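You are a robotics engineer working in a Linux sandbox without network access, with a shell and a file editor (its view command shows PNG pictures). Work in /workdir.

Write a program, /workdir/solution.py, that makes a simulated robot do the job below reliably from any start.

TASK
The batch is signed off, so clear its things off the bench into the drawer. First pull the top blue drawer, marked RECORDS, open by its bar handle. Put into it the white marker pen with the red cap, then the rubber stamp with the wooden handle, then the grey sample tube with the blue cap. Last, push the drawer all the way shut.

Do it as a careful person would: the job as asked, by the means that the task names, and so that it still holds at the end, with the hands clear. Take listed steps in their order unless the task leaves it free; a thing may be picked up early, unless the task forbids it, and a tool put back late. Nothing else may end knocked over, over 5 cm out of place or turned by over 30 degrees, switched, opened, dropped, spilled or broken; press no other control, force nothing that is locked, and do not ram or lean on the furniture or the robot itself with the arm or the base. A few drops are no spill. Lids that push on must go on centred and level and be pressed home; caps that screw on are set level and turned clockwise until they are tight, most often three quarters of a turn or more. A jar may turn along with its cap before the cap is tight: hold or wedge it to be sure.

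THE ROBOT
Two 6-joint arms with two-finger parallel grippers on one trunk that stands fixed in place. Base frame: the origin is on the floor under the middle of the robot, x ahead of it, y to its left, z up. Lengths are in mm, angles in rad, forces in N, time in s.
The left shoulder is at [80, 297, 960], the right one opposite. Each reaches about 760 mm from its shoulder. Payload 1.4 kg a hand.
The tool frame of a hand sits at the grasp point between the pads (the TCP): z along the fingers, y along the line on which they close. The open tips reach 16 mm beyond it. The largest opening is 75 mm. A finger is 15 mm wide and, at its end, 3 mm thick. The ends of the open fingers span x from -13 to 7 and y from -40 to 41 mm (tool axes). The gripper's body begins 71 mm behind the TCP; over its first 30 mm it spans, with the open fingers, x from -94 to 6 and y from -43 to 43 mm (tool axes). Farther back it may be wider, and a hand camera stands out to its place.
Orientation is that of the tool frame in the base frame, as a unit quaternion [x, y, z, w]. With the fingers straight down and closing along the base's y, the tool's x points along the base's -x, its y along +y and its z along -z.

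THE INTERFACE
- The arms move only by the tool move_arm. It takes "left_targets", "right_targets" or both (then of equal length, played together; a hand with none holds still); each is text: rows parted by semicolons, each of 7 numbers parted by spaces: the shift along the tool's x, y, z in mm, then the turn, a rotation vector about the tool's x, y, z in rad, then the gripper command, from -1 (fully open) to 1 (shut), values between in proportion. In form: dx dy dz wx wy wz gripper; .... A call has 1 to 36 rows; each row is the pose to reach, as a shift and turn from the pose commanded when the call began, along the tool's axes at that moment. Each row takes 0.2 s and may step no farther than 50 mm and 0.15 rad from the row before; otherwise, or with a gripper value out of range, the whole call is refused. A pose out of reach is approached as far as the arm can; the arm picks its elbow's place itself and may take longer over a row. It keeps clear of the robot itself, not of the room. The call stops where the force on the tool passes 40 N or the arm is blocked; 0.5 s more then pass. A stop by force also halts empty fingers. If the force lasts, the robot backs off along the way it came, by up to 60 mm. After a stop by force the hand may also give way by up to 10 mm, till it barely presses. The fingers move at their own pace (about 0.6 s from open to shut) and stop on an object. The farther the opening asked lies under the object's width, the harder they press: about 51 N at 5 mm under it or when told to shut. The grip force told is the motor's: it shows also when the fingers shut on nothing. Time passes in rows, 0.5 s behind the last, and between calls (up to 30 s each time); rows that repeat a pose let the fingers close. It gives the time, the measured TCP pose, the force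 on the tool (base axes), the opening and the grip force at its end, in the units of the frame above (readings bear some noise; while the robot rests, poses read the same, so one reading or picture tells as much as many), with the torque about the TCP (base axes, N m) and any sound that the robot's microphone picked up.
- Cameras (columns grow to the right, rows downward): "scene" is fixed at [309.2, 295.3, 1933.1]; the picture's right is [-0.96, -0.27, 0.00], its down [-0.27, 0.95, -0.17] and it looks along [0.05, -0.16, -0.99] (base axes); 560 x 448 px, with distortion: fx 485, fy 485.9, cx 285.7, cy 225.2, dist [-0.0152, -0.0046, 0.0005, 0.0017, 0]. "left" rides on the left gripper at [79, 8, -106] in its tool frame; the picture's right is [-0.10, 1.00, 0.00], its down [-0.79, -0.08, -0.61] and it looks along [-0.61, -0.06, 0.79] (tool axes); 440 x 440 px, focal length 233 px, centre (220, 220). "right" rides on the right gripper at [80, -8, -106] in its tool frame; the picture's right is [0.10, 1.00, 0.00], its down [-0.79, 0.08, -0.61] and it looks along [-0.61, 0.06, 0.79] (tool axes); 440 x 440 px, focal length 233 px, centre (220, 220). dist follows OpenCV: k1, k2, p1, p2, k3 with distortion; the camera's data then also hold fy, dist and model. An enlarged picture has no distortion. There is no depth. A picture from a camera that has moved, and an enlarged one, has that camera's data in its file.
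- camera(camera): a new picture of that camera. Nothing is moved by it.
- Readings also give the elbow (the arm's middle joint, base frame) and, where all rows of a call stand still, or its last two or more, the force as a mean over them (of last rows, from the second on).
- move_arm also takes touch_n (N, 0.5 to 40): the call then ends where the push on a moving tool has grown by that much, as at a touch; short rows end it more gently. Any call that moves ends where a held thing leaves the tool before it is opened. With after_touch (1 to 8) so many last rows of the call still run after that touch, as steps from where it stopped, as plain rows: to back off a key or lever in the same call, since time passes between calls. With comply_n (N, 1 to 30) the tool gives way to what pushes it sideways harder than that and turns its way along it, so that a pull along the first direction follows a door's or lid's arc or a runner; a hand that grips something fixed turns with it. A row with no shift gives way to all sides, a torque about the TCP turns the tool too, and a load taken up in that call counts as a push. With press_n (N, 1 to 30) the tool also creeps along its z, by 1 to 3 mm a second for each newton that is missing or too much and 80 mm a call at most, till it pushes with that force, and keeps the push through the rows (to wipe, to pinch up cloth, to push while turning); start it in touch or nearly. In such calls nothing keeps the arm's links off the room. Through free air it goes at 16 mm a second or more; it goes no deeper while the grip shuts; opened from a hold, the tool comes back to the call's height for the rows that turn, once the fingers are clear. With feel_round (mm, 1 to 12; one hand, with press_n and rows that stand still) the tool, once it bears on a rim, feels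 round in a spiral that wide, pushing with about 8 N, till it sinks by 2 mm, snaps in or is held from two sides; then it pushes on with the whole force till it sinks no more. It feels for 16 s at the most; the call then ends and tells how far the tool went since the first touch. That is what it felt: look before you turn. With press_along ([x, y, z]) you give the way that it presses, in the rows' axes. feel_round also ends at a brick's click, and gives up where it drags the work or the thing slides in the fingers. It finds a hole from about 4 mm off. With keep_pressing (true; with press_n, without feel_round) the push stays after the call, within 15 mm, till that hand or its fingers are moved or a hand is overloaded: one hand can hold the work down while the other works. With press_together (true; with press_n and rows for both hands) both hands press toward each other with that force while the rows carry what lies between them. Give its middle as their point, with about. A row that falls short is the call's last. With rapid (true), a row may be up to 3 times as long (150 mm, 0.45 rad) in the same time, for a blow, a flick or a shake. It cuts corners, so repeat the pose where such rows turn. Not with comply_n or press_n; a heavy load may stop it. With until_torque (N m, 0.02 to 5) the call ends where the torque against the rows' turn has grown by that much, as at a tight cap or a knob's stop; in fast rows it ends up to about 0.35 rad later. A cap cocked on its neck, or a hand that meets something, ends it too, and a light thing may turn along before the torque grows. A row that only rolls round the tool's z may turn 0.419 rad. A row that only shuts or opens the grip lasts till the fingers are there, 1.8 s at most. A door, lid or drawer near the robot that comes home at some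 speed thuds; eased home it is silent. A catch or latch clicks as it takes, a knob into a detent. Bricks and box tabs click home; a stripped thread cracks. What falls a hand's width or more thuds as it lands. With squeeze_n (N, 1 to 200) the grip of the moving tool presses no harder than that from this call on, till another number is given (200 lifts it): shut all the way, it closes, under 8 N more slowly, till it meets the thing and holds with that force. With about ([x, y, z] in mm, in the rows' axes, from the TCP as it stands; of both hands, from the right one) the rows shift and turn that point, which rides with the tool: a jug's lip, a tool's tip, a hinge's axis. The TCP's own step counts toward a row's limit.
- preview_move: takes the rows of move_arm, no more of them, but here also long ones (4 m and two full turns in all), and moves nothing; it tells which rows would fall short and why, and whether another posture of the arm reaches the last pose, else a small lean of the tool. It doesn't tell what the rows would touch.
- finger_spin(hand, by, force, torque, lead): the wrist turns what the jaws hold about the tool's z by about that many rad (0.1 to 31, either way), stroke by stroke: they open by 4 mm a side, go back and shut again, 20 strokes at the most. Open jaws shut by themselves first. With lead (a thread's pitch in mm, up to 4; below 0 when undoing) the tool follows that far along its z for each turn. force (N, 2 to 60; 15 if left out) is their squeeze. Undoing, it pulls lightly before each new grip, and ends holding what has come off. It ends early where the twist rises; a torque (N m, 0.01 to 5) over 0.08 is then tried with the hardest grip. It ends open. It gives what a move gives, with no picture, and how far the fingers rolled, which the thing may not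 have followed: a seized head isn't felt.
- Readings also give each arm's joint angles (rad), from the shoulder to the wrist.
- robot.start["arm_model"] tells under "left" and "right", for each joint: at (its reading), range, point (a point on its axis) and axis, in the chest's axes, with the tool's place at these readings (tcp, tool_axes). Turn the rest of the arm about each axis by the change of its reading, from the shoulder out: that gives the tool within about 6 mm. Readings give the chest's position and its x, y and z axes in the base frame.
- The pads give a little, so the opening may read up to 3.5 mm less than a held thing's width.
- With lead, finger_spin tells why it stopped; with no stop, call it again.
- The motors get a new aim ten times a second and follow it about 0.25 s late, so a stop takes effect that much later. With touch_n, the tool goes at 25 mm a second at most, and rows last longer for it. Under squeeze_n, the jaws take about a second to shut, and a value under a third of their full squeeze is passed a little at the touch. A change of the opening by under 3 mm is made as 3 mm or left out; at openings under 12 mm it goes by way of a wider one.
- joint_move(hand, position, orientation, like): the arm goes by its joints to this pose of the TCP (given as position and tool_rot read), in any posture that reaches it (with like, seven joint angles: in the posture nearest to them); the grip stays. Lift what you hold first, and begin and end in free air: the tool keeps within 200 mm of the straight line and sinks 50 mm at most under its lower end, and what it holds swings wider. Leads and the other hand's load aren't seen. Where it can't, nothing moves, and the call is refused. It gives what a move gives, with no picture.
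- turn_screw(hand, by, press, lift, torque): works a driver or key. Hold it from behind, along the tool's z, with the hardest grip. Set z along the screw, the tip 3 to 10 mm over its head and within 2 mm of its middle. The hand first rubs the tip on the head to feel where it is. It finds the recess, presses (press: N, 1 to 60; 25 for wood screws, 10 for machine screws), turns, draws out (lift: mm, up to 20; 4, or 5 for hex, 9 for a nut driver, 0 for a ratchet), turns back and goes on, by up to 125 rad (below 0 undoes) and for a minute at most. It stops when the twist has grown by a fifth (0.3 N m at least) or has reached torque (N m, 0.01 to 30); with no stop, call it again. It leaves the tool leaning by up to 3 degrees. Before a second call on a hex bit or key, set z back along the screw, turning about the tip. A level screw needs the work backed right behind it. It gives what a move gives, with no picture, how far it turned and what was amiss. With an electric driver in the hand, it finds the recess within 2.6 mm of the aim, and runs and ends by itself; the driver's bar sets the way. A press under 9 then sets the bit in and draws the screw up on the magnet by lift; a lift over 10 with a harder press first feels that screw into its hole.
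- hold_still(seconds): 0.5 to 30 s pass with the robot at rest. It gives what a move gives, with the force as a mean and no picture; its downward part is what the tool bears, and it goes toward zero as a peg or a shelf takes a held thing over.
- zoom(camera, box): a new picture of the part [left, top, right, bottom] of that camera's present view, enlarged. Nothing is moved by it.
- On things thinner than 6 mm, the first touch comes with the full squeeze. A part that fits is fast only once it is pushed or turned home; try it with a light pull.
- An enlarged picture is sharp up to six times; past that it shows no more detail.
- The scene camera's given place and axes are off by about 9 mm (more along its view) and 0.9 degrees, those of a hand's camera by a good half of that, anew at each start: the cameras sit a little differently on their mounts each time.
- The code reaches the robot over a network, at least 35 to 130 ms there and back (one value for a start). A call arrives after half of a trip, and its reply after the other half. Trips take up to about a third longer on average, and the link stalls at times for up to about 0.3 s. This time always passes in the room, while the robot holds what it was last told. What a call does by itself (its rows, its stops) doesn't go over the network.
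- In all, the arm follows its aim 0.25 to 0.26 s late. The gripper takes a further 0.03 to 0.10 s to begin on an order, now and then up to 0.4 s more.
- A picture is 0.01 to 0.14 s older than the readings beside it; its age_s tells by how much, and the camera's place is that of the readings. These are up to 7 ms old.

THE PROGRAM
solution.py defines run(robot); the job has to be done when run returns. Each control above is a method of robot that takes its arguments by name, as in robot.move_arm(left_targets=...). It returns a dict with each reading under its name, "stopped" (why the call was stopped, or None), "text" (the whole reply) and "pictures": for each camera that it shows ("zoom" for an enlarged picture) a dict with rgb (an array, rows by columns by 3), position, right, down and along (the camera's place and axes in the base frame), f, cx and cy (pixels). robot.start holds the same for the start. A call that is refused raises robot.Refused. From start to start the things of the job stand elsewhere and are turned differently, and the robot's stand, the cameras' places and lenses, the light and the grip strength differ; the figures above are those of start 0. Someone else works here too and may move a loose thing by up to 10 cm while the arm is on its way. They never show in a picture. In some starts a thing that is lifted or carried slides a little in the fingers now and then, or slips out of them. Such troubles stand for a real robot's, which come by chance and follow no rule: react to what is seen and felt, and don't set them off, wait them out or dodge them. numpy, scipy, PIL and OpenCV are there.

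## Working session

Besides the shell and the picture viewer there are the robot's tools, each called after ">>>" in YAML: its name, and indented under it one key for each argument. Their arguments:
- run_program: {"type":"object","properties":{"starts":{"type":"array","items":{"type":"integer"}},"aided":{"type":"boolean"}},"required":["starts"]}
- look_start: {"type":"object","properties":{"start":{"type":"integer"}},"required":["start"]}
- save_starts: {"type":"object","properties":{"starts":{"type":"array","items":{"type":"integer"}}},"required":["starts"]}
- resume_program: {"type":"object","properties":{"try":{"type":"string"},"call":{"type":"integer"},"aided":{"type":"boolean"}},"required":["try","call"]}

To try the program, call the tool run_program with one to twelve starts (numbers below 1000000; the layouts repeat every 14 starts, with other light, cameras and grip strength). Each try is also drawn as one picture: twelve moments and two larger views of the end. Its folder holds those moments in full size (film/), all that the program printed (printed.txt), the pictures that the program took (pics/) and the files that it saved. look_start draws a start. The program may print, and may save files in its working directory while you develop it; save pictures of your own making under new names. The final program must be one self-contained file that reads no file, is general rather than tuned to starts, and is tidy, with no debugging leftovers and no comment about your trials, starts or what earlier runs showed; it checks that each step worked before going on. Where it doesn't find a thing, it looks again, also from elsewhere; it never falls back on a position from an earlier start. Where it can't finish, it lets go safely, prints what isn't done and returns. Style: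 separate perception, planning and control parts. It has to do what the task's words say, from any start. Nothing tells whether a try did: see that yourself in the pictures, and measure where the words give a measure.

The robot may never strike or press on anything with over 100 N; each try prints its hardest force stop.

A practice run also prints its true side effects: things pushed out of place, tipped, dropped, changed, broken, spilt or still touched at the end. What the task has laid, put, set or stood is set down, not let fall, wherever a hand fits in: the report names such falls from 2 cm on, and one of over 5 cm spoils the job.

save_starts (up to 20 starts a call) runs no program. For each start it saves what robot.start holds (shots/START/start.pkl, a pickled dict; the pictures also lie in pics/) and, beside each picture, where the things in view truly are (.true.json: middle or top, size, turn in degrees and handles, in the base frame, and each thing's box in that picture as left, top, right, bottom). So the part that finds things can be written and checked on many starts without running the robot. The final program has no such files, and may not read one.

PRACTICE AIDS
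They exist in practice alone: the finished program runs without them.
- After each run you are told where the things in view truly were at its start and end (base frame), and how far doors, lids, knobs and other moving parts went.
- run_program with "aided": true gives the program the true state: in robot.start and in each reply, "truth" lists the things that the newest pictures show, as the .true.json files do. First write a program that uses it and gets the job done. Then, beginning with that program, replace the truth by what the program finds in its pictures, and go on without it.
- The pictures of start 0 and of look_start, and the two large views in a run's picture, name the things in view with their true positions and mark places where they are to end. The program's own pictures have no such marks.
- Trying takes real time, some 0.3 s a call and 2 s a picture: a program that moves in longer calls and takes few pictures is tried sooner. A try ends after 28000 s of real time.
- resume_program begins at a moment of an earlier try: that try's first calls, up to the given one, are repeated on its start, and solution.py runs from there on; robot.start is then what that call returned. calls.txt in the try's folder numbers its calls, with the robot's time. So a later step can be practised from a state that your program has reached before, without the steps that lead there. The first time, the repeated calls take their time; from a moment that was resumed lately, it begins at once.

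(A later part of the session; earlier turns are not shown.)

View /workdir/runs/027_start195/film.png

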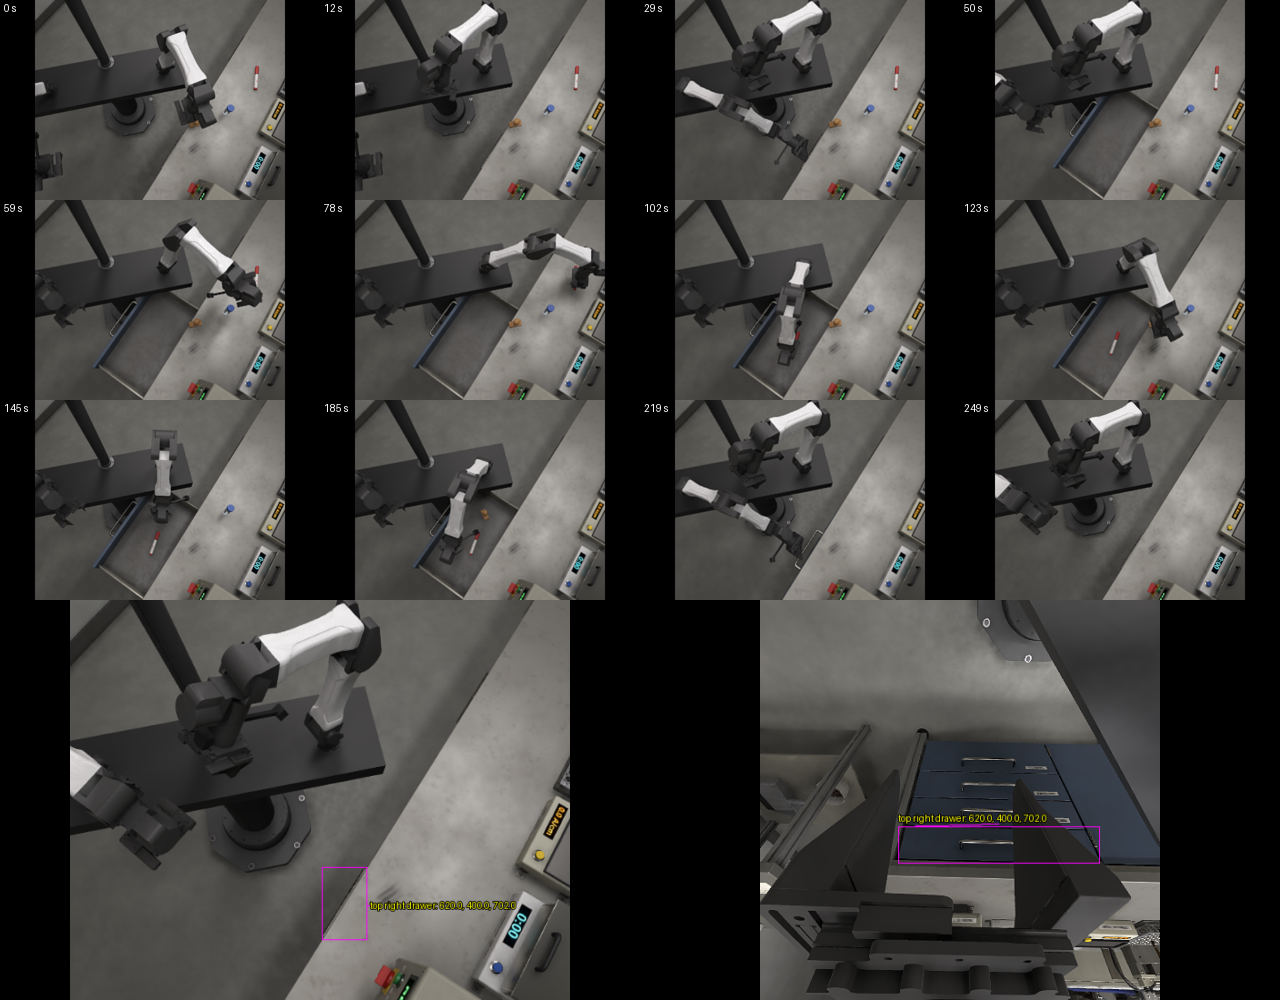

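View /workdir/runs/027_start206/film.png

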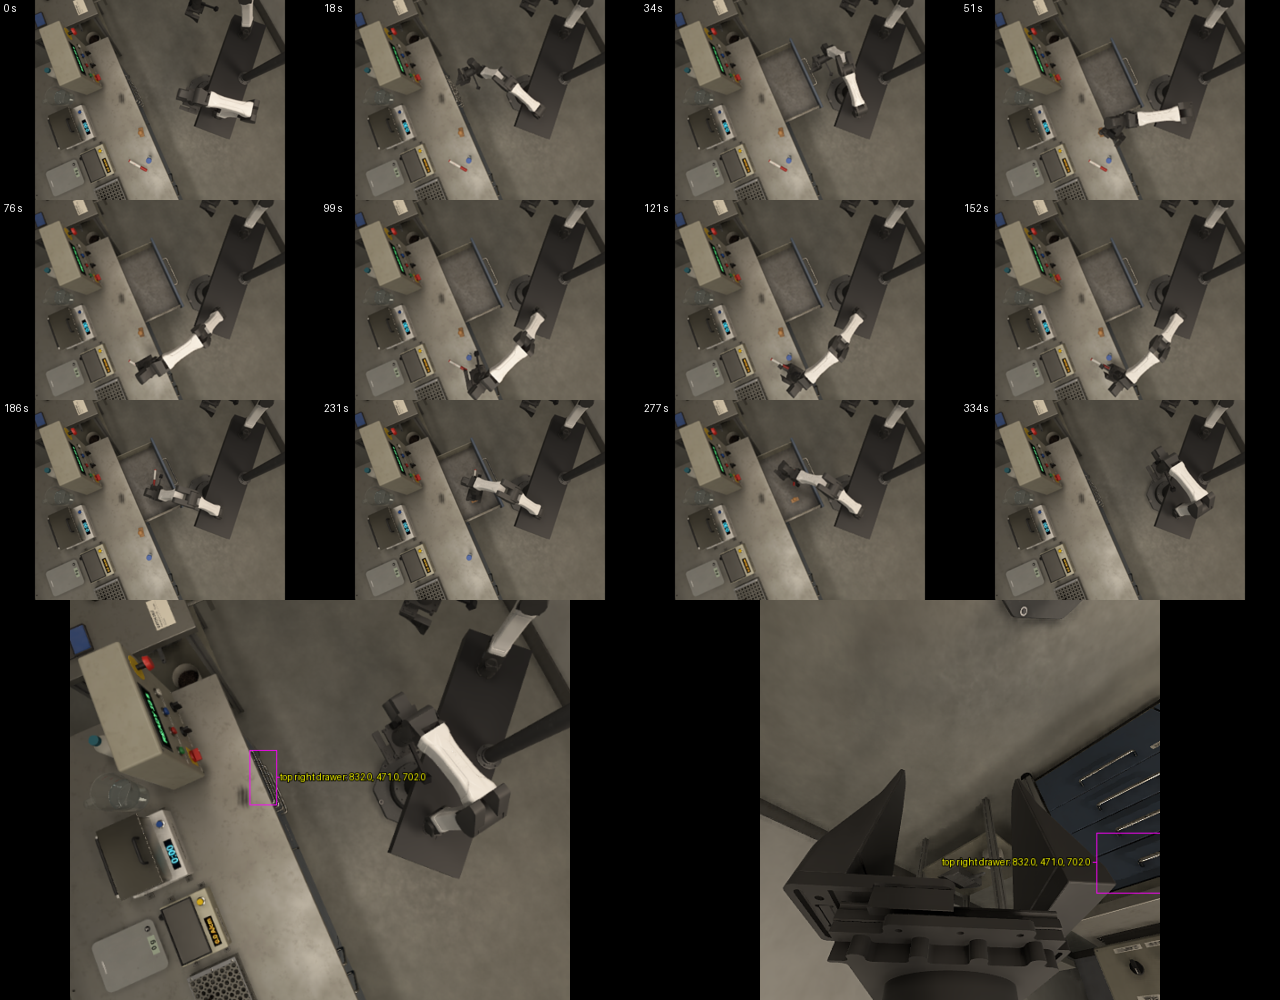

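```bash
cd /workdir; for d in runs/027_*; do echo $d joint_moves $(grep -c joint_move $d/calls.txt) : $(grep joint_move $d/calls.txt | awk '{printf "%s(#%s) ", $2,$1}'); done; awk '$1>30 && $1<150 {printf "%s:%s%s ", $1,$2,substr($4,1,1)}' runs/027_start206/calls.txt
```

```text
runs/027_start194 joint_moves 8 : 35.2(#25) 72.4(#48) 93.7(#55) 118.8(#72) 136.2(#78) 159.3(#93) 176.6(#99) 231.5(#125)
runs/027_start195 joint_moves 11 : 41.3(#27) 45.6(#30) 78.5(#51) 103.1(#58) 124.2(#74) 141.4(#81) 165.1(#96) 184.5(#103) 197.9(#110) 199.5(#112) 235.7(#134)
runs/027_start202 joint_moves 8 : 43.7(#32) 81.7(#56) 101.4(#63) 124.0(#79) 141.3(#85) 168.7(#102) 188.3(#110) 246.9(#138)
runs/027_start205 joint_moves 9 : 39.7(#29) 76.5(#51) 98.6(#58) 124.0(#75) 128.5(#77) 146.4(#82) 172.4(#100) 191.6(#107) 244.2(#134)
runs/027_start206 joint_moves 11 : 35.8(#27) 74.1(#57) 85.0(#63) 114.5(#83) 160.3(#111) 181.6(#118) 208.2(#136) 226.6(#143) 252.7(#161) 273.3(#168) 322.8(#196)
runs/027_start207 joint_moves 8 : 35.1(#26) 66.7(#49) 88.1(#56) 112.4(#72) 132.0(#79) 153.6(#94) 169.2(#100) 218.0(#128)
runs/027_start219 joint_moves 8 : 40.1(#28) 77.6(#50) 100.2(#57) 130.9(#79) 151.1(#86) 176.8(#103) 194.8(#110) 248.0(#136)
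runs/027_start220 joint_moves 10 : 36.5(#26) 69.5(#48) 80.6(#54) 107.9(#74) 129.7(#81) 155.2(#97) 172.8(#103) 198.2(#120) 217.8(#127) 263.6(#152)
runs/027_start221 joint_moves 8 : 35.0(#25) 68.6(#48) 91.8(#55) 118.3(#72) 137.5(#79) 159.0(#94) 174.9(#100) 228.1(#129)
runs/027_start241 joint_moves 8 : 37.9(#25) 68.2(#45) 89.3(#52) 115.9(#70) 136.1(#77) 160.1(#94) 176.4(#100) 222.3(#124)
31:44.4m 32:44.5c 33:44.6c 34:44.7z 35:45.0z 36:45.2z 37:48.6m 38:51.0m 39:51.1c 40:53.2m 41:53.3c 42:54.7c 43:54.8z 44:55.2z 45:55.6z 46:55.8z 47:58.2m 48:58.3c 49:63.1m 50:63.2c 51:65.6m 52:66.5m 53:67.4m 54:67.5c 55:69.8m 56:73.2m 57:74.1j 58:75.9m 59:77.1m 60:78.9m 61:81.6m 62:84.2m 63:85.0j 64:86.2m 65:88.6m 66:88.7c 67:89.3c 68:89.5z 69:89.9z 70:90.1z 71:92.8m 72:94.1m 73:94.2c 74:98.8m 75:101.5m 76:101.6c 77:104.0m 78:105.8m 79:105.9c 80:107.6m 81:110.2m 82:113.7m 83:114.5j 84:117.3m 85:119.1m 86:120.6m 87:123.0m 88:125.5m 89:126.7m 90:126.8c 91:127.7c 92:127.9z 93:128.1z 94:128.3z 95:128.8z 96:131.5m 97:131.6c 98:134.5m 99:134.6c 100:140.8m 101:143.1m 102:143.2c 103:146.3m 104:148.1m 105:148.9m 106:149.0c 107:151.7m 108:154.3m 109:156.9m 110:159.5m 111:160.3j 112:162.2m 113:170.5m 114:173.7m 115:175.5m 116:178.2m 117:180.8m 118:181.6j 119:182.8m 120:185.2m 121:185.3c 122:185.6c 123:185.8z 124:185.9z 125:190.7m 126:192.0m 127:192.1c 128:197.3m 129:197.4c 130:199.6m 131:200.5m 132:201.3m 133:201.4c 134:203.6m 135:207.4m 136:208.2j 137:210.7m 138:216.9m 139:218.7m 140:220.5m 141:223.1m 142:225.7m 143:226.6j 144:227.8m 145:230.2m 146:230.3c 147:230.7c 148:230.8z 149:235.5m 
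```

```bash
cd /workdir; cmp solution.py dev/solution_v7_final.py && cat > solution.py <<'E'
def run(robot):
    s = robot.start
    print(s.get("stopped"), "|", {k: s[k] for k in s if any(w in k for w in ("t_position", "gap"))}, [ (k, s[k]) for k in s if "sound" in k or "reach" in k])
E
```

```text
(no output)
```

>>> resume_program:
  try: "027_start206"
  call: 84

```text
start 206: the program ran to its end; ended at 117 s after 0 calls; force stops 0; side effects: none; picture: runs/028_start206/film.png
truly, at the start (base frame, mm): top right drawer middle [832.0, 471.0, 702.0], slid to 0.0 (shut 0.0, open 400.0); marker pen middle [431.0, 806.0, 859.0], turned 173.0 degrees; rubber stamp middle [489.0, 596.0, 889.0], turned 124.0 degrees; short tool tube middle [376.0, 730.0, 897.0], turned -150.0 degrees; tube cap middle [376.0, 730.0, 940.0], turned -150.0 degrees
truly, at the end (base frame, mm): top right drawer middle [594.0, 234.0, 702.0], slid to 336.1 (shut 0.0, open 400.0); marker pen middle [423.0, 804.0, 859.0], turned 173.0 degrees; top right drawer top [622.0, 261.0, 677.0], turned -45.0 degrees; rubber stamp middle [489.0, 596.0, 889.0], turned 124.0 degrees; short tool tube middle [381.0, 713.0, 897.0], turned -140.0 degrees; tube cap middle [381.0, 713.0, 940.0], turned -140.0 degrees; tool pallet middle [488.0, 1068.0, 870.0], turned -45.0 degrees; long sample mill middle [544.0, 1054.0, 919.0], turned 15.0 degrees; pulse key middle [687.0, 793.0, 909.0], slid to -0.0 (shut 0.0, open 4.0)
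truly, parts that move: top right drawer slides from 0 (shut) to 400 (open) mm: 0 at the start, 0 to 336.1 on the way, 336.1 at the end; main switch turns from 0 (shut) to 90 (open) degrees: 90 at the start, 90 to 90 on the way, 90 at the end; time dial turns from 0 (shut) to 120 (open) degrees: 0 at the start, 0 to 0 on the way, 0 at the end; start key slides from 0 (shut) to 4 (open) mm: -0 at the start, -0 to -0 on the way, -0 at the end; stop key slides from 0 (shut) to 4 (open) mm: -0 at the start, -0 to -0 on the way, -0 at the end; second right drawer slides from 0 (shut) to 400 (open) mm: 0 at the start, 0 to 0 on the way, 0 at the end; clamp switch turns from 0 (shut) to 60 (open) degrees: 0 at the start, 0 to 0 on the way, 0 at the end; reference key slides from 0 (shut) to 4 (open) mm: -0 at the start, -0 to -0 on the way, -0 at the end
stopped in row 6 (left hand): the held thing left the tool; the commanded pose is now the measured one | {'left_position': [377.1, 800.4, 900.5], 'left_finger_gap': 0.0, 'right_position': [322.8, -298.4, 998.6], 'right_finger_gap': 75.0} []
```

>>> resume_program:
  try: "027_start205"
  call: 76

```text
start 205: the program ran to its end; ended at 126 s after 0 calls; force stops 0; side effects: stamp is still touched; picture: runs/029_start205/film.png
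truly, at the start (base frame, mm): top right drawer middle [771.0, -5.0, 702.0], slid to 0.0 (shut 0.0, open 400.0); marker pen middle [626.0, 497.0, 859.0], turned -106.0 degrees; rubber stamp middle [754.0, 189.0, 889.0], turned 177.0 degrees; short tool tube middle [646.0, 373.0, 897.0], turned 157.0 degrees; clamp switch middle [723.0, -285.0, 950.0], turned to 0.0 degrees (shut 0.0, open 60.0); time dial middle [723.0, -195.0, 950.0], turned to 0.0 degrees (shut 0.0, open 120.0); park key middle [726.0, -290.0, 1050.0], slid to -0.0 (shut 0.0, open 4.0); reference key middle [726.0, -225.0, 1050.0], slid to -0.0 (shut 0.0, open 4.0); tube cap middle [646.0, 373.0, 940.0], turned 157.0 degrees; main switch middle [724.0, -105.0, 950.0], turned to 90.0 degrees (shut 0.0, open 90.0); emergency stop middle [703.0, -330.0, 1130.0], slid to -0.0 (shut 0.0, open 8.0); stop key middle [726.0, -160.0, 1050.0], slid to -0.0 (shut 0.0, open 4.0); start key middle [726.0, -95.0, 1050.0], slid to -0.0 (shut 0.0, open 4.0)
truly, at the end (base frame, mm): top right drawer middle [513.0, -5.0, 702.0], slid to 258.4 (shut 0.0, open 400.0); marker pen middle [474.0, -131.0, 686.0], turned 104.0 degrees; top right drawer top [552.0, -5.0, 677.0], turned -90.0 degrees; rubber stamp middle [738.0, 193.0, 903.0], turned 178.0 degrees; short tool tube middle [646.0, 373.0, 897.0], turned 157.0 degrees; tube cap middle [646.0, 373.0, 940.0], turned 157.0 degrees; pulse key middle [896.0, 325.0, 909.0], slid to -0.0 (shut 0.0, open 4.0); bath key middle [922.0, 45.0, 919.0], slid to -0.0 (shut 0.0, open 4.0); bath lid middle [1006.0, 115.0, 991.0], turned to -0.0 degrees (shut 0.0, open 105.0); main switch middle [724.0, -105.0, 950.0], turned to 90.0 degrees (shut 0.0, open 90.0); start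 key middle [726.0, -95.0, 1050.0], slid to -0.0 (shut 0.0, open 4.0); stop key middle [726.0, -160.0, 1050.0], slid to -0.0 (shut 0.0, open 4.0); time dial middle [723.0, -195.0, 950.0], turned to 0.0 degrees (shut 0.0, open 120.0); emergency stop middle [703.0, -330.0, 1130.0], slid to -0.0 (shut 0.0, open 8.0); second right drawer middle [770.0, -5.0, 575.0], slid to 0.0 (shut 0.0, open 400.0); clamp switch middle [723.0, -285.0, 950.0], turned to 0.0 degrees (shut 0.0, open 60.0)
truly, parts that move: top right drawer slides from 0 (shut) to 400 (open) mm: 0 at the start, 0 to 258.4 on the way, 258.4 at the end; clamp switch turns from 0 (shut) to 60 (open) degrees: 0 at the start, 0 to 0 on the way, 0 at the end; time dial turns from 0 (shut) to 120 (open) degrees: 0 at the start, 0 to 0 on the way, 0 at the end; park key slides from 0 (shut) to 4 (open) mm: -0 at the start, -0 to -0 on the way, -0 at the end; reference key slides from 0 (shut) to 4 (open) mm: -0 at the start, -0 to -0 on the way, -0 at the end; main switch turns from 0 (shut) to 90 (open) degrees: 90 at the start, 90 to 90 on the way, 90 at the end; emergency stop slides from 0 (shut) to 8 (open) mm: -0 at the start, -0 to -0 on the way, -0 at the end; stop key slides from 0 (shut) to 4 (open) mm: -0 at the start, -0 to -0 on the way, -0 at the end
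None | {'left_position': [732.4, 193.0, 949.8], 'left_finger_gap': 30.8, 'right_position': [323.5, -346.2, 1002.5], 'right_finger_gap': 75.0} []
```

>>> resume_program:
  try: "027_start195"
  call: 109

```text
start 195: the program ran to its end; ended at 197 s after 0 calls; force stops 0; side effects: none; picture: runs/030_start195/film.png
truly, at the start (base frame, mm): top right drawer middle [620.0, 400.0, 702.0], slid to 0.0 (shut 0.0, open 400.0); marker pen middle [205.0, 769.0, 859.0], turned 158.0 degrees; rubber stamp middle [378.0, 390.0, 889.0], turned 91.0 degrees; short tool tube middle [353.0, 555.0, 897.0], turned 9.0 degrees; tube cap middle [353.0, 555.0, 940.0], turned 9.0 degrees; start key middle [652.0, 305.0, 1050.0], slid to -0.0 (shut 0.0, open 4.0); main switch middle [657.0, 296.0, 950.0], turned to 90.0 degrees (shut 0.0, open 90.0); stop key middle [698.0, 259.0, 1050.0], slid to -0.0 (shut 0.0, open 4.0); pulse key middle [474.0, 722.0, 909.0], slid to -0.0 (shut 0.0, open 4.0); bath key middle [691.0, 542.0, 919.0], slid to -0.0 (shut 0.0, open 4.0)
truly, at the end (base frame, mm): top right drawer middle [383.0, 163.0, 702.0], slid to 335.4 (shut 0.0, open 400.0); marker pen middle [411.0, 174.0, 686.0], turned 149.0 degrees; top right drawer top [410.0, 191.0, 677.0], turned -45.0 degrees; rubber stamp middle [263.0, 263.0, 716.0], turned 13.0 degrees; short tool tube middle [416.0, 84.0, 724.0], turned -72.0 degrees; tube cap middle [416.0, 84.0, 767.0], turned -72.0 degrees
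truly, parts that move: top right drawer slides from 0 (shut) to 400 (open) mm: 0 at the start, 0 to 335.4 on the way, 335.4 at the end; start key slides from 0 (shut) to 4 (open) mm: -0 at the start, -0 to -0 on the way, -0 at the end; main switch turns from 0 (shut) to 90 (open) degrees: 90 at the start, 90 to 90 on the way, 90 at the end; stop key slides from 0 (shut) to 4 (open) mm: -0 at the start, -0 to -0 on the way, -0 at the end; pulse key slides from 0 (shut) to 4 (open) mm: -0 at the start, -0 to -0 on the way, -0 at the end; bath key slides from 0 (shut) to 4 (open) mm: -0 at the start, -0 to -0 on the way, -0 at the end; second right drawer slides from 0 (shut) to 400 (open) mm: 0 at the start, 0 to 0 on the way, 0 at the end; park key slides from 0 (shut) to 4 (open) mm: -0 at the start, -0 to -0 on the way, -0 at the end
None | {'left_position': [188.3, 58.3, 1109.9], 'left_finger_gap': 54.8, 'right_position': [283.9, -56.7, 791.2], 'right_finger_gap': 74.9} [('right hand out of reach, approached as far as the arm can', "row 5 (row 5: the arm would meet the robot's body; short by 7.0 mm and 0.017 rad)")]
```

```bash
cd /workdir; cp dev/solution_v7_final.py solution.py; md5sum solution.py runs/027_start241/solution.py runs/023_start182/solution.py
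```

```text
234cfdb92f77658426ac7292145301e0  solution.py
234cfdb92f77658426ac7292145301e0  runs/027_start241/solution.py
234cfdb92f77658426ac7292145301e0  runs/023_start182/solution.py
```

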